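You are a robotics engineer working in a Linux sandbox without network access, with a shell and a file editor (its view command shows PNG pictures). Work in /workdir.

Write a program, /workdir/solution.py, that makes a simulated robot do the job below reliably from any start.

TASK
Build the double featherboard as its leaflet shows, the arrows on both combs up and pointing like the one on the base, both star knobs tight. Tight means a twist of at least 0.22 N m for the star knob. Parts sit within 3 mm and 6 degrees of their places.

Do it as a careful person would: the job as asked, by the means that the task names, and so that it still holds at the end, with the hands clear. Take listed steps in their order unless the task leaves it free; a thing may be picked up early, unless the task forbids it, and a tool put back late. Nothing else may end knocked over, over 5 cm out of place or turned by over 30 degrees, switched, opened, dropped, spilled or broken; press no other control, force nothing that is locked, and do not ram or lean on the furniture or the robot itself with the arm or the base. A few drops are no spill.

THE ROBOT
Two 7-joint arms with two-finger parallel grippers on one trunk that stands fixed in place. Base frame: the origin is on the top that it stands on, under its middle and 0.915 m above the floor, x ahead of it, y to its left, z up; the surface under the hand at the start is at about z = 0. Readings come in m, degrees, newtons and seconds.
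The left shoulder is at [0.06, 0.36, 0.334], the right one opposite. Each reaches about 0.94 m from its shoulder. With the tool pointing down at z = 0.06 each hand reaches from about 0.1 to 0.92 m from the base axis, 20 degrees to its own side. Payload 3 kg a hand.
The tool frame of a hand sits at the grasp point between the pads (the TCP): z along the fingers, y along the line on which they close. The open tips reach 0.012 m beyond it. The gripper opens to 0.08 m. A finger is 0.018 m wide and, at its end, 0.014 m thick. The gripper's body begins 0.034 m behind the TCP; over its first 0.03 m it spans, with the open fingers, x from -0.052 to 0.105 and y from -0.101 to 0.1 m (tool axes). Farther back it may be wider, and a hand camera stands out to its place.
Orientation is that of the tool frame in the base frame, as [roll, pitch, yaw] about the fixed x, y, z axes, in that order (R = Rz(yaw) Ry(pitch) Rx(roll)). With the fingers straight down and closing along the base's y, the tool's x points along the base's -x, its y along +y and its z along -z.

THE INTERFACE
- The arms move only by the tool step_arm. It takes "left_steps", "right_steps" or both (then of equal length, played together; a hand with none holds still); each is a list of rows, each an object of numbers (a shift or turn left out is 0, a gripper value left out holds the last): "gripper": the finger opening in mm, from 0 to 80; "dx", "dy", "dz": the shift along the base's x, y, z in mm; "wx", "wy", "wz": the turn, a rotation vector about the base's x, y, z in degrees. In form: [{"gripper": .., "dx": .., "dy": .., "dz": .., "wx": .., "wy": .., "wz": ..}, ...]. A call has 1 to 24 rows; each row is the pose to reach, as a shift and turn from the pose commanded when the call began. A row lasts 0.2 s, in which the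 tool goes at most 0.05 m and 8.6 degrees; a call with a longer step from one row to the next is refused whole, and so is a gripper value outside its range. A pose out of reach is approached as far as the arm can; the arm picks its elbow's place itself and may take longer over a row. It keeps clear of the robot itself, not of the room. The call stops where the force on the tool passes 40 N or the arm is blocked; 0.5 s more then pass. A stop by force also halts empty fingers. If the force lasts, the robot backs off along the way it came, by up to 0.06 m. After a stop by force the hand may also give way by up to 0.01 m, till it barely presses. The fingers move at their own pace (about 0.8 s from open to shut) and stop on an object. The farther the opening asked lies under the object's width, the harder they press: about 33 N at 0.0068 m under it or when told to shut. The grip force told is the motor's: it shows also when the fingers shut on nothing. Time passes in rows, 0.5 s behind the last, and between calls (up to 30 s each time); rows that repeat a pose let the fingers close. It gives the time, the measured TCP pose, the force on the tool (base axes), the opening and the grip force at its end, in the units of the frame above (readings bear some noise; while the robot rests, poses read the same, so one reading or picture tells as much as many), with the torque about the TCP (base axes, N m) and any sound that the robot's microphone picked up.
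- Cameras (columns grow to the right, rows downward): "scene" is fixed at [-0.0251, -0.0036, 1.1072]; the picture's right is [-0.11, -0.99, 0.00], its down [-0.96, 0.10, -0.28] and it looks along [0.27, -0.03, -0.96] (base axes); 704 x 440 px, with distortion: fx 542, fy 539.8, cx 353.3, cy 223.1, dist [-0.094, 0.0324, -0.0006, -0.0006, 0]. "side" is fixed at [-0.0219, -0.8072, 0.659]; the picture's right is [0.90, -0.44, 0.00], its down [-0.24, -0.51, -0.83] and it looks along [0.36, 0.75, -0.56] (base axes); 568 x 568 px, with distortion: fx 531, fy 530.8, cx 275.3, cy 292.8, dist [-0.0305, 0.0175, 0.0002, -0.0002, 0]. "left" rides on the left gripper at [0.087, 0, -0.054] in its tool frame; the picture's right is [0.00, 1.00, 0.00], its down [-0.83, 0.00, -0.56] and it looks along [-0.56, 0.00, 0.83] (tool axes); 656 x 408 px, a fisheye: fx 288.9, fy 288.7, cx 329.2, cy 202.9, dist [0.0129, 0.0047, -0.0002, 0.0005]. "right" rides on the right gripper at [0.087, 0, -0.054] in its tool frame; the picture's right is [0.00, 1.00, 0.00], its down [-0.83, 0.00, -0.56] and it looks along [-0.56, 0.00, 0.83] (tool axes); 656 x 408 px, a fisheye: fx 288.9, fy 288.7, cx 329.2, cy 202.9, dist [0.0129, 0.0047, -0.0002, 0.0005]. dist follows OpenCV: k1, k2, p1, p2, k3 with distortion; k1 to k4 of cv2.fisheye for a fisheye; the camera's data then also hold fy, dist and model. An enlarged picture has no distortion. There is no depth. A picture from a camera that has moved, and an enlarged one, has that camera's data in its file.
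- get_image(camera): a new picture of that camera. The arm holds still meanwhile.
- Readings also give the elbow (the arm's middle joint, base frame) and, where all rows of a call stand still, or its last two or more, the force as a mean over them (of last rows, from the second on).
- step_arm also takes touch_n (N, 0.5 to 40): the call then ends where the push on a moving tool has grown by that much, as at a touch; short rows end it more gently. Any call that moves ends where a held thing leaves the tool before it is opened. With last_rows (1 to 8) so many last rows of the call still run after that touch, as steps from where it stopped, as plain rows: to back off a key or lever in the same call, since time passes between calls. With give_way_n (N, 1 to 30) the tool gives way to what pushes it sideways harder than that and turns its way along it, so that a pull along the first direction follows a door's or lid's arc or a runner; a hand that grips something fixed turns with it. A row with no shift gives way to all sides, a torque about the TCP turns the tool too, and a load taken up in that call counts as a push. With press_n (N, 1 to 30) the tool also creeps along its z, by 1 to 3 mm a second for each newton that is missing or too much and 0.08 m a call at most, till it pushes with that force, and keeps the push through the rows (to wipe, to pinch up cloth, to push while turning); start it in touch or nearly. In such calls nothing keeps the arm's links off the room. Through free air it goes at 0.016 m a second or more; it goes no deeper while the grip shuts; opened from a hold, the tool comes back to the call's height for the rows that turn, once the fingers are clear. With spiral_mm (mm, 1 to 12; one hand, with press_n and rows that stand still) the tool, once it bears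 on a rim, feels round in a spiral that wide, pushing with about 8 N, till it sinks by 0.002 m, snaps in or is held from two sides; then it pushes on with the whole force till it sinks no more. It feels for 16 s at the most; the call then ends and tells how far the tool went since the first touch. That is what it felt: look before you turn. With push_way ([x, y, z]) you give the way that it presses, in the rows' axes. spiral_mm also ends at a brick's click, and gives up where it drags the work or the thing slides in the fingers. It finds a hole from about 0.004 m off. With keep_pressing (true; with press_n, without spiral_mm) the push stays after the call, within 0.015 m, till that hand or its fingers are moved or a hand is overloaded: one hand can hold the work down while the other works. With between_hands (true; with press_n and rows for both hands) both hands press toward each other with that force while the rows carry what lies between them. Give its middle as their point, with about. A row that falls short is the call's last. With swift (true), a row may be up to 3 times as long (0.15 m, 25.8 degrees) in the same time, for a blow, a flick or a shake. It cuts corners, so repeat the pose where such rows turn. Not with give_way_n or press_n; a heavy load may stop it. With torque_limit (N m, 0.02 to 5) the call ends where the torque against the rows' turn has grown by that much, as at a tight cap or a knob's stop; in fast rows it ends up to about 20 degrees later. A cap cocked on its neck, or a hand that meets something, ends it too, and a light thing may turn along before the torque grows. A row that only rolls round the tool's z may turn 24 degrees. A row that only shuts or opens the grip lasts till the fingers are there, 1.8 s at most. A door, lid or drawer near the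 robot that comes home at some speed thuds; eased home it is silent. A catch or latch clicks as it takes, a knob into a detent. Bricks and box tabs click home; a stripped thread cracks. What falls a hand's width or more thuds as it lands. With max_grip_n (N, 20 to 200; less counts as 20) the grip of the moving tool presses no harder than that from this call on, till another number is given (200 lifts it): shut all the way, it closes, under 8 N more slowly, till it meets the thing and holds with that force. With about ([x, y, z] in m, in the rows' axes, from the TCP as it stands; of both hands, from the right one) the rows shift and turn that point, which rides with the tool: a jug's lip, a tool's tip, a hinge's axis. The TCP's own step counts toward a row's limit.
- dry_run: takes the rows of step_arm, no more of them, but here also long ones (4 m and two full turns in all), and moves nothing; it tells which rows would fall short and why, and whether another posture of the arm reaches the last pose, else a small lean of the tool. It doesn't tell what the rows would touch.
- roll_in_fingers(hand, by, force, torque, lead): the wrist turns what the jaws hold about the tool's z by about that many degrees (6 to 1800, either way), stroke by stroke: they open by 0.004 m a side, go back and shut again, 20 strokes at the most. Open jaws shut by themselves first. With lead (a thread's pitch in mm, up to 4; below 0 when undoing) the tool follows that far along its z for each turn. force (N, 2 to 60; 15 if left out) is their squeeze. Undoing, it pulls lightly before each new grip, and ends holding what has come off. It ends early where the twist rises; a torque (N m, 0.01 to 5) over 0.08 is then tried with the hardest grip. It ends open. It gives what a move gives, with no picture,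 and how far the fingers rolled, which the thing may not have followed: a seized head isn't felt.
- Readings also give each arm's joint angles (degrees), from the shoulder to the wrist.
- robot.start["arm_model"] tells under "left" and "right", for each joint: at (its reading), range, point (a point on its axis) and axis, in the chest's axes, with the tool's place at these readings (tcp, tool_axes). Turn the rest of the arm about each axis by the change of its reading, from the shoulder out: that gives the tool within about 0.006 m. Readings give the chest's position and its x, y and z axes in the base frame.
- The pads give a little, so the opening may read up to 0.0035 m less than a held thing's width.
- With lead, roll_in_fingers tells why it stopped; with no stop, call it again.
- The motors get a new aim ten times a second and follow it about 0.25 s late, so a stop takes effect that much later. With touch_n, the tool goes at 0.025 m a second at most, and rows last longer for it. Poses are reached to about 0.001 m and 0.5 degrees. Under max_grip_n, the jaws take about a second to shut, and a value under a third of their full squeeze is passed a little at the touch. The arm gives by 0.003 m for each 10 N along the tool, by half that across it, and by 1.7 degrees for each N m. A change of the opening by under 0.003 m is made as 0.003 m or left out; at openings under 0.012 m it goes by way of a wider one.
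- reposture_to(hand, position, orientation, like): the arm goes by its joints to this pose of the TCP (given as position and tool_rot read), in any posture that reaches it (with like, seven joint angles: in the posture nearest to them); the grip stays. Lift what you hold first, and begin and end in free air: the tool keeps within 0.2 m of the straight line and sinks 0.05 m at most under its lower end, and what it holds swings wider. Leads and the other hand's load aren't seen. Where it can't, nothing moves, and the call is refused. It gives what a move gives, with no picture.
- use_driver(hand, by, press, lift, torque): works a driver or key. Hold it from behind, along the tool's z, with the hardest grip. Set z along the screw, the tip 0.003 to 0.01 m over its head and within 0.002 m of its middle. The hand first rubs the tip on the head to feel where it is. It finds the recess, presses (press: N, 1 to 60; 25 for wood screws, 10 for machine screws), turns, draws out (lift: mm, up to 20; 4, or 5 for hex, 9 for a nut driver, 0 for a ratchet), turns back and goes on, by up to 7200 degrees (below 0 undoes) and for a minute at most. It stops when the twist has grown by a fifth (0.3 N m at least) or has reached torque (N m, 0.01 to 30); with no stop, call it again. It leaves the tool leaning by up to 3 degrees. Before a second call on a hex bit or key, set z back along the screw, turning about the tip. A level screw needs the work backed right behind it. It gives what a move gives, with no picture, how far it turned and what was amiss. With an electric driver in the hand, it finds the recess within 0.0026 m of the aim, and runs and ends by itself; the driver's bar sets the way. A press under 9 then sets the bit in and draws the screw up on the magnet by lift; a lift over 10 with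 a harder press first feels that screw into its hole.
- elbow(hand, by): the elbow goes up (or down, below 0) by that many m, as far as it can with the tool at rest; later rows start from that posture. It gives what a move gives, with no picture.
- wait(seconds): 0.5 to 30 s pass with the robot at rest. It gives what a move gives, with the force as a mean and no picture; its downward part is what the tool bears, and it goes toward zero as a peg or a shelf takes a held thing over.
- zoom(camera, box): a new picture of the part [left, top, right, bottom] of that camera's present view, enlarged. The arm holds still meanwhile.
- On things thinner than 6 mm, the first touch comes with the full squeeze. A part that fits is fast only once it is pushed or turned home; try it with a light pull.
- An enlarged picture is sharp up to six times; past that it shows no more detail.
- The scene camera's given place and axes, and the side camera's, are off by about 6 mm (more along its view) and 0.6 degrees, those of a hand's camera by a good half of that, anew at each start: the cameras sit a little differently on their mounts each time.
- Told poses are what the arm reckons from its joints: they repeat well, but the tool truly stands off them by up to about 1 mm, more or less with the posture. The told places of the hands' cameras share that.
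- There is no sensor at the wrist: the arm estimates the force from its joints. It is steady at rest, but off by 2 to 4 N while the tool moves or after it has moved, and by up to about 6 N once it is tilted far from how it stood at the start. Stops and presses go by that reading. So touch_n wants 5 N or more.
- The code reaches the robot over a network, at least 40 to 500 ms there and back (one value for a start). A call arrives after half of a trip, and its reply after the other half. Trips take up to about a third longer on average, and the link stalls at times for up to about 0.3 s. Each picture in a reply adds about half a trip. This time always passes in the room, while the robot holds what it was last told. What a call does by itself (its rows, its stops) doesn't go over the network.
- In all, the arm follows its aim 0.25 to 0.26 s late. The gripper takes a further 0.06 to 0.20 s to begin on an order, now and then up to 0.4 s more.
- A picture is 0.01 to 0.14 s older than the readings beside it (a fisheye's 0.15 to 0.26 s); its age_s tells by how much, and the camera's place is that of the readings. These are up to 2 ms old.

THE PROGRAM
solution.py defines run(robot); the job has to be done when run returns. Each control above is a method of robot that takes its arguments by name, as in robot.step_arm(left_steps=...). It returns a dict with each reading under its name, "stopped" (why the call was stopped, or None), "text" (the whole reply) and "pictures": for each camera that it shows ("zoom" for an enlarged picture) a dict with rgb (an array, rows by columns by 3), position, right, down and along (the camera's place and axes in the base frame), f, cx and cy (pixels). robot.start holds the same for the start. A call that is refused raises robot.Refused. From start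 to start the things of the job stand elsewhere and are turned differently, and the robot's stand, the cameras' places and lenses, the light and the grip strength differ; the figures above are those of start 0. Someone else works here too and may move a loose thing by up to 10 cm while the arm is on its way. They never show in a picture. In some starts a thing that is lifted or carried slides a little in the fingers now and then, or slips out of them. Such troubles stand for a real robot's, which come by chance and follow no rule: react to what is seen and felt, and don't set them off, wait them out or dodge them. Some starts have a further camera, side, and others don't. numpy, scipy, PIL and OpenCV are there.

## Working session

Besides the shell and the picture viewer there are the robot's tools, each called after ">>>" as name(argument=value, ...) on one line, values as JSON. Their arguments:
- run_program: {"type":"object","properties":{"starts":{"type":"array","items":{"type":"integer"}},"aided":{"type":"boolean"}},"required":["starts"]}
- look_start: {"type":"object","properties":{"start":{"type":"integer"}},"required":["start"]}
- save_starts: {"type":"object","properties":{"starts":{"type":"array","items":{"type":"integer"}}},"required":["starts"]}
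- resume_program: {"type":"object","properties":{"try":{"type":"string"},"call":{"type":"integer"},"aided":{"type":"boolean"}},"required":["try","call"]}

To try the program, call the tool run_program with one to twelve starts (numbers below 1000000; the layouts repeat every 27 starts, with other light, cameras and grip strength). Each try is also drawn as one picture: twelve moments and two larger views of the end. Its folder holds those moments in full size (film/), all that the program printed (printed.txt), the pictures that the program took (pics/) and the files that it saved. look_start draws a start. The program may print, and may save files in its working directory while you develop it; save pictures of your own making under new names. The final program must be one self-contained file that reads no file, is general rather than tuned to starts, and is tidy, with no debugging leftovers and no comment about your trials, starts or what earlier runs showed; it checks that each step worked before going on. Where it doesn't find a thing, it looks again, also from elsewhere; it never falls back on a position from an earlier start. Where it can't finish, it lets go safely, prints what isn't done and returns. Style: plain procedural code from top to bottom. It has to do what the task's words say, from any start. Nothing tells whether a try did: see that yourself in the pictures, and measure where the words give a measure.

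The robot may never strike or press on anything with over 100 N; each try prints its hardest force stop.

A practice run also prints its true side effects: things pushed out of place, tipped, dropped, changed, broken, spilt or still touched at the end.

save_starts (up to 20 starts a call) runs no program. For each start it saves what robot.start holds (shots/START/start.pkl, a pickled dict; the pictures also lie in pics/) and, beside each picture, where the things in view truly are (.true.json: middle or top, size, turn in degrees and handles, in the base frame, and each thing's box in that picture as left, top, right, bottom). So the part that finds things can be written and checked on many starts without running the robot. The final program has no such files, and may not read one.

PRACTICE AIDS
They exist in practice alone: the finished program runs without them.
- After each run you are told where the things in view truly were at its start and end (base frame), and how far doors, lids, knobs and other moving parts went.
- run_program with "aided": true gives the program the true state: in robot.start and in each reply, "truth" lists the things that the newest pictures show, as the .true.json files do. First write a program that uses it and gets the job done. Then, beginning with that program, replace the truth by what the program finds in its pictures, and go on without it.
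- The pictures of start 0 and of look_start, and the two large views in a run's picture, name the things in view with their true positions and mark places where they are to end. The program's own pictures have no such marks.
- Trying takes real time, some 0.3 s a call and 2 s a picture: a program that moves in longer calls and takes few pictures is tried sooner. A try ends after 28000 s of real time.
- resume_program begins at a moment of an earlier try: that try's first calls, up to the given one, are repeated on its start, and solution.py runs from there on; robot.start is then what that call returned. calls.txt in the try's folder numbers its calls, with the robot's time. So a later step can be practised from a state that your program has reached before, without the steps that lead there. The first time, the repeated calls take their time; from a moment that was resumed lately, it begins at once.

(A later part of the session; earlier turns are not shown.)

>>> run_program(starts=[200,201,202,203,204,205,206,207,208,209,210,211])

```text
start 200: the program ran to its end; ended at 899 s after 534 calls; force stops 0; side effects: none; picture: runs/047_start200/film.png
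truly, at the start (base frame, m): maple featherboard comb middle [0.235, 0.234, 0.027], turned -90.0 degrees; aluminium spacer middle [0.274, -0.406, 0.011], turned -179.0 degrees; brass washer middle [0.22, -0.235, 0.021], turned 180.0 degrees; maple featherboard comb middle [0.365, 0.234, 0.027], turned -90.0 degrees; aluminium spacer middle [0.379, -0.243, 0.022], turned -41.0 degrees; brass washer middle [0.31, -0.235, 0.021], turned 180.0 degrees; star knob middle [0.403, -0.083, 0.024], turned 144.0 degrees; star knob middle [0.219, -0.319, 0.024], turned -1.0 degrees; featherboard leaflet middle [0.587, 0.238, 0.133], turned -89.0 degrees; trivet leaflet middle [0.581, -0.2, 0.133], turned -90.0 degrees; ear defenders middle [0.53, -0.516, 0.041], turned -90.0 degrees; blue kit board middle [0.31, 0.0, 0.01], turned -90.0 degrees; featherboard base middle [0.237, 0.0, 0.051], turned -90.0 degrees
truly, at the end (base frame, m): maple featherboard comb middle [0.276, -0.001, 0.035], turned -90.0 degrees; aluminium spacer middle [0.26, -0.045, 0.052], turned -60.0 degrees; brass washer middle [0.26, -0.045, 0.077], turned -1.0 degrees; maple featherboard comb middle [0.274, -0.001, 0.069], turned -90.0 degrees; aluminium spacer middle [0.261, 0.045, 0.052], turned 96.0 degrees; brass washer middle [0.26, 0.045, 0.077], turned 178.0 degrees; star knob middle [0.261, 0.045, 0.09], turned -44.0 degrees; star knob middle [0.261, -0.045, 0.09], turned 43.0 degrees; ear defenders middle [0.53, -0.516, 0.041], turned -90.0 degrees; fixings box latch middle [0.414, -0.691, 0.141], turned to 0.0 degrees (shut 0.0, open 100.0); featherboard leaflet middle [0.587, 0.238, 0.133], turned -89.0 degrees; steel bench weight middle [0.27, -0.641, 0.101], turned -90.0 degrees;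 trivet leaflet middle [0.581, -0.2, 0.133], turned -90.0 degrees; dowel box lid middle [0.27, -0.641, 0.068], turned -96.0 degrees; hinge middle [0.48, -0.745, 0.093], turned -90.0 degrees; dowel box middle [0.27, -0.641, 0.03], turned -96.0 degrees
truly, parts that move: fixings box latch turns from 0 (shut) to 100 (open) degrees: 0 at the start, 0 to 0 on the way, 0 at the end
At the first spacer: the spacer is not where it was
The featherboard is built and both knobs are tight.

start 201: the program ran to its end; ended at 896 s after 480 calls; force stops 0; side effects: none; picture: runs/047_start201/film.png
truly, at the start (base frame, m): maple featherboard comb middle [0.285, 0.334, 0.027], turned -90.0 degrees; aluminium spacer middle [0.306, -0.054, 0.022], turned 155.0 degrees; brass washer middle [0.27, -0.135, 0.021], turned 180.0 degrees; maple featherboard comb middle [0.415, 0.334, 0.027], turned -90.0 degrees; aluminium spacer middle [0.215, 0.165, 0.022], turned -5.0 degrees; brass washer middle [0.36, -0.135, 0.021], turned 180.0 degrees; star knob middle [0.394, -0.003, 0.024], turned 92.0 degrees; star knob middle [0.298, -0.294, 0.012], turned -100.0 degrees; featherboard leaflet middle [0.634, 0.34, 0.133], turned -90.0 degrees; trivet leaflet middle [0.631, -0.1, 0.133], turned -90.0 degrees; blue kit board middle [0.36, 0.1, 0.01], turned -90.0 degrees; featherboard base middle [0.287, 0.1, 0.051], turned -90.0 degrees
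truly, at the end (base frame, m): maple featherboard comb middle [0.325, 0.098, 0.035], turned -90.0 degrees; aluminium spacer middle [0.311, 0.144, 0.052], turned 48.0 degrees; brass washer middle [0.31, 0.144, 0.077], turned -16.0 degrees; maple featherboard comb middle [0.324, 0.099, 0.069], turned -90.0 degrees; aluminium spacer middle [0.31, 0.054, 0.052], turned -36.0 degrees; brass washer middle [0.31, 0.055, 0.077], turned -167.0 degrees; star knob middle [0.311, 0.144, 0.09], turned -93.0 degrees; star knob middle [0.31, 0.054, 0.09], turned -119.0 degrees; fixings box latch middle [0.464, -0.591, 0.141], turned to 0.0 degrees (shut 0.0, open 100.0); steel bench weight middle [0.32, -0.541, 0.101], turned -90.0 degrees; dowel box lid middle [0.32, -0.541, 0.068], turned -96.0 degrees; ear defenders middle [0.58, -0.416, 0.041], turned -90.0 degrees; featherboard leaflet middle [0.634, 0.34, 0.133], turned -90.0 degrees; dowel box middle [0.32, -0.541, 0.03], turned -96.0 degrees; fixings box lid middle [0.53, -0.741, 0.15], turned -90.0 degrees; clear fixings box middle [0.525, -0.74, 0.111], turned -90.0 degrees
truly, parts that move: fixings box latch turns from 0 (shut) to 100 (open) degrees: 0 at the start, 0 to 0 on the way, 0 at the end
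The featherboard is built and both knobs are tight.

start 202: the program ran to its end; ended at 807 s after 489 calls; force stops 0; side effects: none; picture: runs/047_start202/film.png
truly, at the start (base frame, m): maple featherboard comb middle [0.235, 0.184, 0.027], turned -90.0 degrees; aluminium spacer middle [0.382, 0.007, 0.022], turned 180.0 degrees; brass washer middle [0.22, -0.285, 0.021], turned 180.0 degrees; maple featherboard comb middle [0.365, 0.184, 0.027], turned -90.0 degrees; aluminium spacer middle [0.417, -0.213, 0.022], turned -131.0 degrees; brass washer middle [0.31, -0.285, 0.021], turned 180.0 degrees; star knob middle [0.223, -0.197, 0.024], turned -121.0 degrees; star knob middle [0.173, -0.443, 0.012], turned -128.0 degrees; ear defenders middle [0.53, -0.566, 0.041], turned -90.0 degrees; fixings box latch middle [0.414, -0.741, 0.141], turned to 0.0 degrees (shut 0.0, open 100.0); trivet leaflet middle [0.581, -0.25, 0.133], turned -90.0 degrees; steel bench weight middle [0.27, -0.691, 0.101], turned -90.0 degrees; featherboard leaflet middle [0.588, 0.218, 0.133], turned -89.0 degrees; dowel box lid middle [0.27, -0.691, 0.068], turned -96.0 degrees; hinge middle [0.48, -0.795, 0.093], turned -90.0 degrees; dowel box middle [0.27, -0.691, 0.03], turned -96.0 degrees
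truly, at the end (base frame, m): maple featherboard comb middle [0.275, -0.052, 0.035], turned -91.0 degrees; aluminium spacer middle [0.261, -0.006, 0.052], turned 165.0 degrees; brass washer middle [0.261, -0.006, 0.077], turned -14.0 degrees; maple featherboard comb middle [0.273, -0.052, 0.069], turned -91.0 degrees; aluminium spacer middle [0.26, -0.096, 0.052], turned -103.0 degrees; brass washer middle [0.259, -0.095, 0.077], turned 179.0 degrees; star knob middle [0.261, -0.006, 0.09], turned -15.0 degrees; star knob middle [0.26, -0.096, 0.09], turned 116.0 degrees; featherboard leaflet middle [0.588, 0.218, 0.133], turned -89.0 degrees; trivet leaflet middle [0.581, -0.25, 0.133], turned -90.0 degrees; ear defenders middle [0.53, -0.566, 0.041], turned -90.0 degrees; fixings box latch middle [0.414, -0.741, 0.141], turned to 0.0 degrees (shut 0.0, open 100.0); steel bench weight middle [0.27, -0.691, 0.101], turned -90.0 degrees; dowel box lid middle [0.27, -0.691, 0.068], turned -96.0 degrees
truly, parts that move: fixings box latch turns from 0 (shut) to 100 (open) degrees: 0 at the start, 0 to 0 on the way, 0 at the end
The featherboard is built and both knobs are tight.

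start 203: the program ran to its end; ended at 978 s after 541 calls; force stops 0; side effects: none; picture: runs/047_start203/film.png
truly, at the start (base frame, m): maple featherboard comb middle [0.285, 0.284, 0.027], turned -90.0 degrees; aluminium spacer middle [0.36, 0.001, 0.022], turned -44.0 degrees; brass washer middle [0.27, -0.185, 0.021], turned -180.0 degrees; maple featherboard comb middle [0.415, 0.284, 0.027], turned -90.0 degrees; aluminium spacer middle [0.403, 0.172, 0.022], turned -148.0 degrees; brass washer middle [0.36, -0.185, 0.021], turned -180.0 degrees; star knob middle [0.191, -0.131, 0.012], turned -88.0 degrees; star knob middle [0.23, -0.307, 0.024], turned 118.0 degrees; trivet leaflet middle [0.631, -0.15, 0.133], turned -90.0 degrees; featherboard leaflet middle [0.631, 0.29, 0.133], turned -90.0 degrees; ear defenders middle [0.58, -0.466, 0.041], turned -90.0 degrees; blue kit board middle [0.36, 0.05, 0.01], turned -90.0 degrees
truly, at the end (base frame, m): maple featherboard comb middle [0.326, 0.048, 0.035], turned -90.0 degrees; aluminium spacer middle [0.311, 0.094, 0.052], turned -130.0 degrees; brass washer middle [0.311, 0.094, 0.077], turned 147.0 degrees; maple featherboard comb middle [0.326, 0.047, 0.069], turned -93.0 degrees; aluminium spacer middle [0.31, 0.004, 0.052], turned 165.0 degrees; brass washer middle [0.31, 0.005, 0.077], turned -43.0 degrees; star knob middle [0.311, 0.004, 0.09], turned -130.0 degrees; star knob middle [0.311, 0.094, 0.09], turned -120.0 degrees; fixings box latch middle [0.464, -0.641, 0.141], turned to 0.0 degrees (shut 0.0, open 100.0); steel bench weight middle [0.32, -0.591, 0.101], turned -90.0 degrees; ear defenders middle [0.58, -0.466, 0.041], turned -90.0 degrees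; dowel box lid middle [0.32, -0.591, 0.068], turned -96.0 degrees; featherboard leaflet middle [0.631, 0.29, 0.133], turned -90.0 degrees; dowel box middle [0.32, -0.591, 0.03], turned -96.0 degrees; fixings box lid middle [0.53, -0.791, 0.15], turned -90.0 degrees; trivet leaflet middle [0.631, -0.15, 0.133], turned -90.0 degrees
truly, parts that move: fixings box latch turns from 0 (shut) to 100 (open) degrees: 0 at the start, 0 to 0 on the way, 0 at the end
At the lower comb: the right hand got no proper hold of a spacer
At the first washer: a washer slipped out of the left hand
The featherboard is built and both knobs are tight.

start 204: the program ran to its end; ended at 1094 s after 513 calls; force stops 0; side effects: none; picture: runs/047_start204/film.png
truly, at the start (base frame, m): maple featherboard comb middle [0.285, 0.334, 0.027], turned -90.0 degrees; aluminium spacer middle [0.394, -0.271, 0.022], turned -165.0 degrees; brass washer middle [0.27, -0.135, 0.021], turned 180.0 degrees; maple featherboard comb middle [0.415, 0.334, 0.027], turned -90.0 degrees; aluminium spacer middle [0.193, -0.214, 0.01], turned -56.0 degrees; brass washer middle [0.36, -0.135, 0.021], turned 180.0 degrees; star knob middle [0.414, -0.006, 0.024], turned -28.0 degrees; star knob middle [0.431, -0.095, 0.024], turned -166.0 degrees; featherboard leaflet middle [0.635, 0.341, 0.133], turned -91.0 degrees; trivet leaflet middle [0.631, -0.1, 0.133], turned -90.0 degrees; ear defenders middle [0.58, -0.416, 0.041], turned -90.0 degrees; fixings box latch middle [0.464, -0.591, 0.141], turned to 0.0 degrees (shut 0.0, open 100.0); blue kit board middle [0.36, 0.1, 0.01], turned -90.0 degrees; hinge middle [0.53, -0.645, 0.093], turned -90.0 degrees; featherboard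 base middle [0.287, 0.1, 0.051], turned -90.0 degrees; steel bench weight middle [0.32, -0.541, 0.101], turned -90.0 degrees
truly, at the end (base frame, m): maple featherboard comb middle [0.325, 0.1, 0.035], turned -91.0 degrees; aluminium spacer middle [0.31, 0.056, 0.052], turned -105.0 degrees; brass washer middle [0.311, 0.146, 0.077], turned 2.0 degrees; maple featherboard comb middle [0.327, 0.099, 0.069], turned -91.0 degrees; aluminium spacer middle [0.311, 0.146, 0.052], turned -43.0 degrees; brass washer middle [0.31, 0.056, 0.077], turned 104.0 degrees; star knob middle [0.311, 0.146, 0.09], turned -165.0 degrees; star knob middle [0.31, 0.056, 0.09], turned 17.0 degrees; fixings box latch middle [0.464, -0.591, 0.141], turned to 0.0 degrees (shut 0.0, open 100.0); steel bench weight middle [0.32, -0.541, 0.101], turned -90.0 degrees; dowel box lid middle [0.32, -0.541, 0.068], turned -96.0 degrees; ear defenders middle [0.58, -0.416, 0.041], turned -90.0 degrees; featherboard leaflet middle [0.635, 0.341, 0.133], turned -91.0 degrees; hinge middle [0.53, -0.645, 0.093], turned -90.0 degrees; dowel box middle [0.32, -0.541, 0.03], turned -96.0 degrees; fixings box lid middle [0.53, -0.741, 0.15], turned -90.0 degrees
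truly, parts that move: fixings box latch turns from 0 (shut) to 100 (open) degrees: 0 at the start, 0 to 0 on the way, 0 at the end
At the first knob: the left hand got no proper hold of a knob
The featherboard is built and both knobs are tight.

start 205: the program ran to its end; ended at 1130 s after 589 calls; force stops 0; side effects: none; picture: runs/047_start205/film.png
truly, at the start (base frame, m): maple featherboard comb middle [0.285, 0.334, 0.027], turned -90.0 degrees; aluminium spacer middle [0.393, -0.301, 0.011], turned 180.0 degrees; brass washer middle [0.27, -0.135, 0.021], turned 180.0 degrees; maple featherboard comb middle [0.415, 0.334, 0.027], turned -90.0 degrees; aluminium spacer middle [0.322, -0.063, 0.022], turned -60.0 degrees; brass washer middle [0.36, -0.135, 0.021], turned 180.0 degrees; star knob middle [0.437, -0.224, 0.024], turned -79.0 degrees; star knob middle [0.271, -0.292, 0.012], turned -106.0 degrees; trivet leaflet middle [0.631, -0.1, 0.133], turned -90.0 degrees; featherboard leaflet middle [0.637, 0.387, 0.133], turned -91.0 degrees; ear defenders middle [0.58, -0.416, 0.041], turned -90.0 degrees; blue kit board middle [0.36, 0.1, 0.01], turned -90.0 degrees
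truly, at the end (base frame, m): maple featherboard comb middle [0.326, 0.098, 0.035], turned -92.0 degrees; aluminium spacer middle [0.311, 0.055, 0.052], turned 43.0 degrees; brass washer middle [0.313, 0.144, 0.077], turned 177.0 degrees; maple featherboard comb middle [0.327, 0.097, 0.069], turned -93.0 degrees; aluminium spacer middle [0.313, 0.144, 0.052], turned 158.0 degrees; brass washer middle [0.311, 0.055, 0.077], turned -43.0 degrees; star knob middle [0.313, 0.145, 0.09], turned 83.0 degrees; star knob middle [0.311, 0.055, 0.09], turned -75.0 degrees; fixings box latch middle [0.464, -0.591, 0.141], turned to 0.0 degrees (shut 0.0, open 100.0); steel bench weight middle [0.32, -0.541, 0.101], turned -90.0 degrees; dowel box lid middle [0.32, -0.541, 0.068], turned -96.0 degrees; ear defenders middle [0.58, -0.416, 0.041], turned -90.0 degrees; featherboard leaflet middle [0.637, 0.387, 0.133], turned -91.0 degrees; dowel box middle [0.32, -0.541, 0.03], turned -96.0 degrees; fixings box lid middle [0.53, -0.741, 0.15], turned -90.0 degrees; clear fixings box middle [0.524, -0.74, 0.111], turned -90.0 degrees
truly, parts that move: fixings box latch turns from 0 (shut) to 100 (open) degrees: 0 at the start, 0 to 0 on the way, 0 at the end
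At the first knob: a knob slipped out of the left hand
The featherboard is built and both knobs are tight.

start 206: the program ran to its end; ended at 901 s after 531 calls; force stops 0; side effects: none; picture: runs/047_start206/film.png
truly, at the start (base frame, m): maple featherboard comb middle [0.285, 0.284, 0.027], turned -90.0 degrees; aluminium spacer middle [0.421, -0.354, 0.011], turned 1.0 degrees; brass washer middle [0.27, -0.185, 0.021], turned -180.0 degrees; maple featherboard comb middle [0.415, 0.284, 0.027], turned -90.0 degrees; aluminium spacer middle [0.322, -0.246, 0.022], turned -171.0 degrees; brass washer middle [0.36, -0.185, 0.021], turned -180.0 degrees; star knob middle [0.19, -0.138, 0.015], turned 109.0 degrees; star knob middle [0.388, -0.039, 0.024], turned 142.0 degrees; featherboard leaflet middle [0.631, 0.29, 0.133], turned -90.0 degrees; trivet leaflet middle [0.631, -0.15, 0.133], turned -90.0 degrees; ear defenders middle [0.58, -0.466, 0.041], turned -90.0 degrees; fixings box latch middle [0.464, -0.641, 0.141], turned to 0.0 degrees (shut 0.0, open 100.0); steel bench weight middle [0.32, -0.591, 0.101], turned -90.0 degrees; blue kit board middle [0.36, 0.05, 0.01], turned -90.0 degrees; dowel box lid middle [0.32, -0.591, 0.068], turned -96.0 degrees; dowel box middle [0.32, -0.591, 0.03], turned -96.0 degrees
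truly, at the end (base frame, m): maple featherboard comb middle [0.325, 0.049, 0.035], turned -91.0 degrees; aluminium spacer middle [0.31, 0.004, 0.052], turned 73.0 degrees; brass washer middle [0.311, 0.094, 0.077], turned 173.0 degrees; maple featherboard comb middle [0.326, 0.048, 0.069], turned -92.0 degrees; aluminium spacer middle [0.311, 0.094, 0.052], turned -67.0 degrees; brass washer middle [0.31, 0.005, 0.077], turned 18.0 degrees; star knob middle [0.311, 0.094, 0.09], turned 116.0 degrees; star knob middle [0.31, 0.004, 0.09], turned -51.0 degrees; fixings box latch middle [0.464, -0.641, 0.141], turned to 0.0 degrees (shut 0.0, open 100.0); steel bench weight middle [0.32, -0.591, 0.101], turned -90.0 degrees; ear defenders middle [0.58, -0.466, 0.041], turned -90.0 degrees; dowel box lid middle [0.32, -0.591, 0.068], turned -96.0 degrees; featherboard leaflet middle [0.631, 0.29, 0.133], turned -90.0 degrees; dowel box middle [0.32, -0.591, 0.03], turned -96.0 degrees; fixings box lid middle [0.53, -0.791, 0.15], turned -90.0 degrees; trivet leaflet middle [0.631, -0.15, 0.133], turned -90.0 degrees
truly, parts that move: fixings box latch turns from 0 (shut) to 100 (open) degrees: 0 at the start, 0 to 0 on the way, 0 at the end
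The featherboard is built and both knobs are tight.

start 207: the program ran to its end; ended at 875 s after 533 calls; force stops 0; side effects: none; picture: runs/047_start207/film.png
truly, at the start (base frame, m): maple featherboard comb middle [0.235, 0.234, 0.027], turned -90.0 degrees; aluminium spacer middle [0.373, 0.059, 0.022], turned 21.0 degrees; brass washer middle [0.22, -0.235, 0.021], turned 180.0 degrees; maple featherboard comb middle [0.365, 0.234, 0.027], turned -90.0 degrees; aluminium spacer middle [0.262, 0.111, 0.022], turned 3.0 degrees; brass washer middle [0.31, -0.235, 0.021], turned 180.0 degrees; star knob middle [0.374, -0.128, 0.024], turned 174.0 degrees; star knob middle [0.329, -0.002, 0.024], turned -112.0 degrees; featherboard leaflet middle [0.581, 0.24, 0.133], turned -90.0 degrees; trivet leaflet middle [0.581, -0.2, 0.133], turned -90.0 degrees; ear defenders middle [0.53, -0.516, 0.041], turned -90.0 degrees; blue kit board middle [0.31, 0.0, 0.01], turned -90.0 degrees; featherboard base middle [0.237, 0.0, 0.051], turned -90.0 degrees
truly, at the end (base frame, m): maple featherboard comb middle [0.275, -0.001, 0.035], turned -90.0 degrees; aluminium spacer middle [0.26, -0.045, 0.052], turned 45.0 degrees; brass washer middle [0.26, 0.045, 0.077], turned -154.0 degrees; maple featherboard comb middle [0.275, -0.002, 0.069], turned -92.0 degrees; aluminium spacer middle [0.26, 0.045, 0.052], turned -73.0 degrees; brass washer middle [0.259, -0.045, 0.077], turned -41.0 degrees; star knob middle [0.26, -0.045, 0.09], turned 100.0 degrees; star knob middle [0.26, 0.045, 0.09], turned 81.0 degrees; ear defenders middle [0.53, -0.516, 0.041], turned -90.0 degrees; fixings box latch middle [0.414, -0.691, 0.141],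 turned to 0.0 degrees (shut 0.0, open 100.0); featherboard leaflet middle [0.581, 0.24, 0.133], turned -90.0 degrees; steel bench weight middle [0.27, -0.641, 0.101], turned -90.0 degrees; trivet leaflet middle [0.581, -0.2, 0.133], turned -90.0 degrees; dowel box lid middle [0.27, -0.641, 0.068], turned -96.0 degrees; hinge middle [0.48, -0.745, 0.093], turned -90.0 degrees; dowel box middle [0.27, -0.641, 0.03], turned -96.0 degrees
truly, parts that move: fixings box latch turns from 0 (shut) to 100 (open) degrees: 0 at the start, 0 to 0 on the way, 0 at the end
At the lower comb: the left hand got no proper hold of a knob
At the lower comb: a comb slipped out of the right hand
The featherboard is built and both knobs are tight.

start 208: the program ran to its end; ended at 985 s after 511 calls; force stops 0; side effects: none; picture: runs/047_start208/film.png
truly, at the start (base frame, m): maple featherboard comb middle [0.235, 0.284, 0.027], turned -90.0 degrees; aluminium spacer middle [0.357, -0.195, 0.022], turned 77.0 degrees; brass washer middle [0.22, -0.185, 0.021], turned 180.0 degrees; maple featherboard comb middle [0.365, 0.284, 0.027], turned -90.0 degrees; aluminium spacer middle [0.416, -0.082, 0.022], turned -57.0 degrees; brass washer middle [0.31, -0.185, 0.021], turned 180.0 degrees; star knob middle [0.398, -0.271, 0.024], turned 112.0 degrees; star knob middle [0.214, -0.078, 0.024], turned 26.0 degrees; featherboard leaflet middle [0.588, 0.291, 0.133], turned -91.0 degrees; trivet leaflet middle [0.581, -0.15, 0.133], turned -90.0 degrees; ear defenders middle [0.53, -0.466, 0.041], turned -90.0 degrees; blue kit board middle [0.31, 0.05, 0.01], turned -90.0 degrees; fixings box latch middle [0.414, -0.641, 0.141], turned to 0.0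 degrees (shut 0.0, open 100.0); steel bench weight middle [0.27, -0.591, 0.101], turned -90.0 degrees; featherboard base middle [0.237, 0.05, 0.051], turned -90.0 degrees
truly, at the end (base frame, m): maple featherboard comb middle [0.274, 0.05, 0.035], turned -90.0 degrees; aluminium spacer middle [0.26, 0.095, 0.052], turned 77.0 degrees; brass washer middle [0.259, 0.095, 0.077], turned 149.0 degrees; maple featherboard comb middle [0.275, 0.048, 0.069], turned -91.0 degrees; aluminium spacer middle [0.26, 0.005, 0.052], turned -58.0 degrees; brass washer middle [0.259, 0.006, 0.077], turned 112.0 degrees; star knob middle [0.26, 0.095, 0.09], turned -36.0 degrees; star knob middle [0.26, 0.005, 0.09], turned 132.0 degrees; fixings box latch middle [0.414, -0.641, 0.141], turned to 0.0 degrees (shut 0.0, open 100.0); ear defenders middle [0.53, -0.466, 0.041], turned -90.0 degrees; steel bench weight middle [0.27, -0.591, 0.101], turned -90.0 degrees; featherboard leaflet middle [0.588, 0.291, 0.133], turned -91.0 degrees; dowel box lid middle [0.27, -0.591, 0.068], turned -96.0 degrees; hinge middle [0.48, -0.695, 0.093], turned -90.0 degrees; dowel box middle [0.27, -0.591, 0.03], turned -96.0 degrees; trivet leaflet middle [0.581, -0.15, 0.133], turned -90.0 degrees
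truly, parts that move: fixings box latch turns from 0 (shut) to 100 (open) degrees: 0 at the start, 0 to 0 on the way, 0 at the end
The featherboard is built and both knobs are tight.

start 209: the program ran to its end; ended at 874 s after 535 calls; force stops 0; side effects: none; picture: runs/047_start209/film.png
truly, at the start (base frame, m): maple featherboard comb middle [0.235, 0.334, 0.027], turned -90.0 degrees; aluminium spacer middle [0.429, -0.085, 0.022], turned -52.0 degrees; brass washer middle [0.22, -0.135, 0.021], turned 180.0 degrees; maple featherboard comb middle [0.365, 0.334, 0.027], turned -90.0 degrees; aluminium spacer middle [0.164, -0.071, 0.022], turned -31.0 degrees; brass washer middle [0.31, -0.135, 0.021], turned 180.0 degrees; star knob middle [0.39, -0.003, 0.024], turned -178.0 degrees; star knob middle [0.24, -0.274, 0.024], turned 62.0 degrees; trivet leaflet middle [0.581, -0.1, 0.133], turned -90.0 degrees; featherboard leaflet middle [0.582, 0.353, 0.133], turned -90.0 degrees; ear defenders middle [0.53, -0.416, 0.041], turned -90.0 degrees
truly, at the end (base frame, m): maple featherboard comb middle [0.275, 0.098, 0.035], turned -92.0 degrees; aluminium spacer middle [0.261, 0.144, 0.052], turned -97.0 degrees; brass washer middle [0.261, 0.144, 0.077], turned 10.0 degrees; maple featherboard comb middle [0.274, 0.098, 0.069], turned -92.0 degrees; aluminium spacer middle [0.259, 0.054, 0.052], turned 20.0 degrees; brass washer middle [0.259, 0.055, 0.077], turned 175.0 degrees; star knob middle [0.262, 0.144, 0.09], turned 27.0 degrees; star knob middle [0.26, 0.054, 0.09], turned 159.0 degrees; fixings box latch middle [0.414, -0.591, 0.141], turned to 0.0 degrees (shut 0.0, open 100.0); steel bench weight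 middle [0.27, -0.541, 0.101], turned -90.0 degrees; featherboard leaflet middle [0.582, 0.353, 0.133], turned -90.0 degrees; ear defenders middle [0.53, -0.416, 0.041], turned -90.0 degrees; dowel box lid middle [0.27, -0.541, 0.068], turned -96.0 degrees; hinge middle [0.48, -0.645, 0.093], turned -90.0 degrees; fixings box lid middle [0.48, -0.741, 0.15], turned -90.0 degrees; dowel box middle [0.27, -0.541, 0.03], turned -96.0 degrees
truly, parts that move: fixings box latch turns from 0 (shut) to 100 (open) degrees: 0 at the start, 0 to 0 on the way, 0 at the end
At the first spacer: the right hand got no proper hold of a spacer
At the second washer: a washer slipped out of the right hand
The featherboard is built and both knobs are tight.

start 210: the program ran to its end; ended at 959 s after 528 calls; force stops 0; side effects: none; picture: runs/047_start210/film.png
truly, at the start (base frame, m): maple featherboard comb middle [0.235, 0.334, 0.027], turned -90.0 degrees; aluminium spacer middle [0.16, -0.032, 0.022], turned -111.0 degrees; brass washer middle [0.22, -0.135, 0.021], turned 180.0 degrees; maple featherboard comb middle [0.365, 0.334, 0.027], turned -90.0 degrees; aluminium spacer middle [0.243, -0.217, 0.022], turned -166.0 degrees; brass washer middle [0.31, -0.135, 0.021], turned 180.0 degrees; star knob middle [0.375, -0.11, 0.024], turned 17.0 degrees; star knob middle [0.418, -0.013, 0.024], turned -64.0 degrees; featherboard leaflet middle [0.583, 0.346, 0.133], turned -88.0 degrees; trivet leaflet middle [0.581, -0.1, 0.133], turned -90.0 degrees; ear defenders middle [0.53, -0.416, 0.041], turned -90.0 degrees; blue kit board middle [0.31, 0.1, 0.01], turned -90.0 degrees; fixings box latch middle [0.414, -0.591, 0.141], turned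 to 0.0 degrees (shut 0.0, open 100.0)
truly, at the end (base frame, m): maple featherboard comb middle [0.274, 0.101, 0.035], turned -90.0 degrees; aluminium spacer middle [0.259, 0.056, 0.052], turned 99.0 degrees; brass washer middle [0.259, 0.146, 0.077], turned -1.0 degrees; maple featherboard comb middle [0.275, 0.1, 0.069], turned -91.0 degrees; aluminium spacer middle [0.259, 0.146, 0.052], turned -61.0 degrees; brass washer middle [0.26, 0.057, 0.077], turned -58.0 degrees; star knob middle [0.26, 0.056, 0.09], turned -156.0 degrees; star knob middle [0.26, 0.146, 0.09], turned 146.0 degrees; fixings box latch middle [0.414, -0.591, 0.141], turned to 0.0 degrees (shut 0.0, open 100.0); steel bench weight middle [0.27, -0.541, 0.101], turned -90.0 degrees; featherboard leaflet middle [0.583, 0.346, 0.133], turned -88.0 degrees; ear defenders middle [0.53, -0.416, 0.041], turned -90.0 degrees; dowel box lid middle [0.27, -0.541, 0.068], turned -96.0 degrees; hinge middle [0.48, -0.645, 0.093], turned -90.0 degrees; fixings box lid middle [0.48, -0.741, 0.15], turned -90.0 degrees; dowel box middle [0.27, -0.541, 0.03], turned -96.0 degrees
truly, parts that move: fixings box latch turns from 0 (shut) to 100 (open) degrees: 0 at the start, 0 to 0 on the way, 0 at the end
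The featherboard is built and both knobs are tight.

start 211: the program ran to its end; ended at 1073 s after 593 calls; force stops 0; side effects: none; picture: runs/047_start211/film.png
truly, at the start (base frame, m): maple featherboard comb middle [0.285, 0.234, 0.027], turned -90.0 degrees; aluminium spacer middle [0.186, -0.357, 0.011], turned 93.0 degrees; brass washer middle [0.27, -0.235, 0.021], turned -180.0 degrees; maple featherboard comb middle [0.415, 0.234, 0.027], turned -90.0 degrees; aluminium spacer middle [0.416, -0.249, 0.022], turned 90.0 degrees; brass washer middle [0.36, -0.235, 0.021], turned -180.0 degrees; star knob middle [0.192, -0.162, 0.012], turned -27.0 degrees; star knob middle [0.288, -0.403, 0.018], turned -1.0 degrees; featherboard leaflet middle [0.633, 0.237, 0.133], turned -89.0 degrees; trivet leaflet middle [0.631, -0.2, 0.133], turned -90.0 degrees; blue kit board middle [0.36, 0.0, 0.01], turned -90.0 degrees; ear defenders middle [0.58, -0.516, 0.041], turned -90.0 degrees; featherboard base middle [0.287, 0.0, 0.051], turned -90.0 degrees; fixings box latch middle [0.464, -0.691, 0.141], turned to 0.0 degrees (shut 0.0, open 100.0); steel bench weight middle [0.32, -0.641, 0.101], turned -90.0 degrees; dowel box lid middle [0.32, -0.641, 0.068], turned -96.0 degrees
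truly, at the end (base frame, m): maple featherboard comb middle [0.326, -0.001, 0.035], turned -90.0 degrees; aluminium spacer middle [0.311, -0.046, 0.052], turned -137.0 degrees; brass washer middle [0.311, 0.044, 0.077], turned -161.0 degrees; maple featherboard comb middle [0.327, -0.002, 0.069], turned -92.0 degrees; aluminium spacer middle [0.311, 0.044, 0.052], turned 89.0 degrees; brass washer middle [0.311, -0.045, 0.077], turned 79.0 degrees; star knob middle [0.311, -0.046, 0.09], turned -79.0 degrees; star knob middle [0.312, 0.044, 0.09], turned 169.0 degrees; fixings box latch middle [0.464, -0.691, 0.141], turned to 0.0 degrees (shut 0.0, open 100.0); steel bench weight middle [0.32, -0.641, 0.101], turned -90.0 degrees; ear defenders middle [0.58, -0.516, 0.041], turned -90.0 degrees; dowel box lid middle [0.32, -0.641, 0.068], turned -96.0 degrees; featherboard leaflet middle [0.633, 0.237, 0.133], turned -89.0 degrees; trivet leaflet middle [0.631, -0.2, 0.133], turned -90.0 degrees; dowel box middle [0.32, -0.641, 0.03], turned -96.0 degrees
truly, parts that move: fixings box latch turns from 0 (shut) to 100 (open) degrees: 0 at the start, 0 to 0 on the way, 0 at the end
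The featherboard is built and both knobs are tight.
```

```bash
cd /workdir; for d in runs/04[3-7]_*; do echo -n "$(basename $d): "; grep watch $d/log.txt | tail -1; done | awk '{print}' | cut -c1-110
```

```text
043_start176: [1052] watch 0.64 [ 0.3427 -0.0344 -0.1469] tilt 0.6 yaw -1.9
043_start177: [856] watch 0.69 [ 0.1754 -0.0037 -0.5186] tilt 0.4 yaw -0.3
043_start178: [834] watch 0.69 [ 1.1  0.8 -0.4] tilt 0.5 yaw -1.1
043_start179: [1280] watch 0.68 [-1.9  0.4 -0.4] tilt 0.4 yaw 0.2
043_start180: [1095] watch 0.72 [ 0.3789 -0.6032 -0.3005] tilt 0.8 yaw -2.1
043_start181: [841] watch 0.66 [-1.2  1.1 -0.2] tilt 0.3 yaw -0.3
043_start182: [563] watch 0.72 [ 0.3693  0.4337 -0.0963] tilt 0.0 yaw -0.9
043_start183: [960] watch 0.68 [ 0.5  0.9 -0.6] tilt 0.8 yaw -0.7
043_start184: [997] watch 0.71 [ 0.5511  0.3082 -0.5054] tilt 0.7 yaw -1.3
043_start185: [988] watch 0.75 [-0.6  1.2 -0.6] tilt 0.9 yaw -0.7
043_start186: 043_start187: [1061] watch 0.66 [ 1.3 -0.1 -0.2] tilt 0.5 yaw -0.5
044_start179: [986] watch 0.72 [-0.4  0.2 -0.7] tilt 0.8 yaw -0.6
044_start182: [891] watch 0.70 [ 0.2731 -0.3539 -0.2201] tilt 0.1 yaw -2.1
044_start186: [921] watch 0.66 [-0.8  1.  -0.6] tilt 0.2 yaw 0.3
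045_start186: 046_start188: [954] watch 0.68 [-1.3  1.2 -0.1] tilt 0.7 yaw 0.4
046_start189: [808] watch 0.59 [ 0.5738 -0.2638 -0.2002] tilt 0.3 yaw -1.3
046_start190: [744] watch 0.65 [-0.3971  0.1879  0.2109] tilt 0.7 yaw -0.2
046_start191: [994] watch 0.73 [ 1.4 -0.  -0.5] tilt 0.7 yaw -0.4
046_start192: [682] watch 0.68 [ 1.1  0.8 -0.3] tilt 0.3 yaw -1.1
046_start193: [858] watch 0.67 [ 1.2  1.2 -0.2] tilt 0.5 yaw -0.7
046_start194: [802] watch 0.70 [ 0.5227  0.1597 -0.3408] tilt 0.6 yaw -2.0
046_start195: [948] watch 0.68 [ 1.6  0.5 -0.3] tilt 0.5 yaw 0.4
046_start196: [815] watch 0.71 [ 0.9 -0.5 -0.6] tilt 0.8 yaw -1.8
046_start197: [900] watch 0.70 [ 0.7 -0.2 -0.7] tilt 0.2 yaw -1.6
046_start198: [887] watch 0.70 [-1.5  0.2 -0.3] tilt 0.7 yaw 0.3
046_start199: [989] watch 0.69 [ 0.6468 -0.2218 -0.3837] tilt 0.6 yaw -1.6
047_start200: [893] watch 0.65 [-1.1 -0.   0. ] tilt 0.5 yaw 0.3
047_start201: [890] watch 0.65 [-1.5  0.5 -0.5] tilt 0.4 yaw -0.4
047_start202: [801] watch 0.72 [-1.8  0.4 -0.6] tilt 0.6 yaw 0.2
047_start203: [973] watch 0.69 [ 0.1899 -0.2207 -0.3302] tilt 0.4 yaw -2.2
047_start204: [1086] watch 0.64 [ 1.5  0.1 -0.5] tilt 0.3 yaw -0.3
047_start205: [1124] watch 0.69 [ 0.6481 -0.1597 -0.2378] tilt 0.4 yaw -1.7
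047_start206: [896] watch 0.69 [ 1.   0.7 -0.3] tilt 0.3 yaw -0.9
047_start207: [869] watch 0.66 [0.2087 0.0251 0.0046] tilt 0.4 yaw -1.5
047_start208: [980] watch 0.64 [ 0.3683 -0.0125 -0.4833] tilt 0.6 yaw -0.6
047_start209: [868] watch 0.70 [-1.   1.1 -0.4] tilt 0.3 yaw -0.1
047_start210: [951] watch 0.64 [ 0.4942 -0.0564 -0.3696] tilt 0.3 yaw -1.7
047_start211: [1068] watch 0.66 [ 0.6643  0.4583 -0.6169] tilt 0.6 yaw -1.5
```

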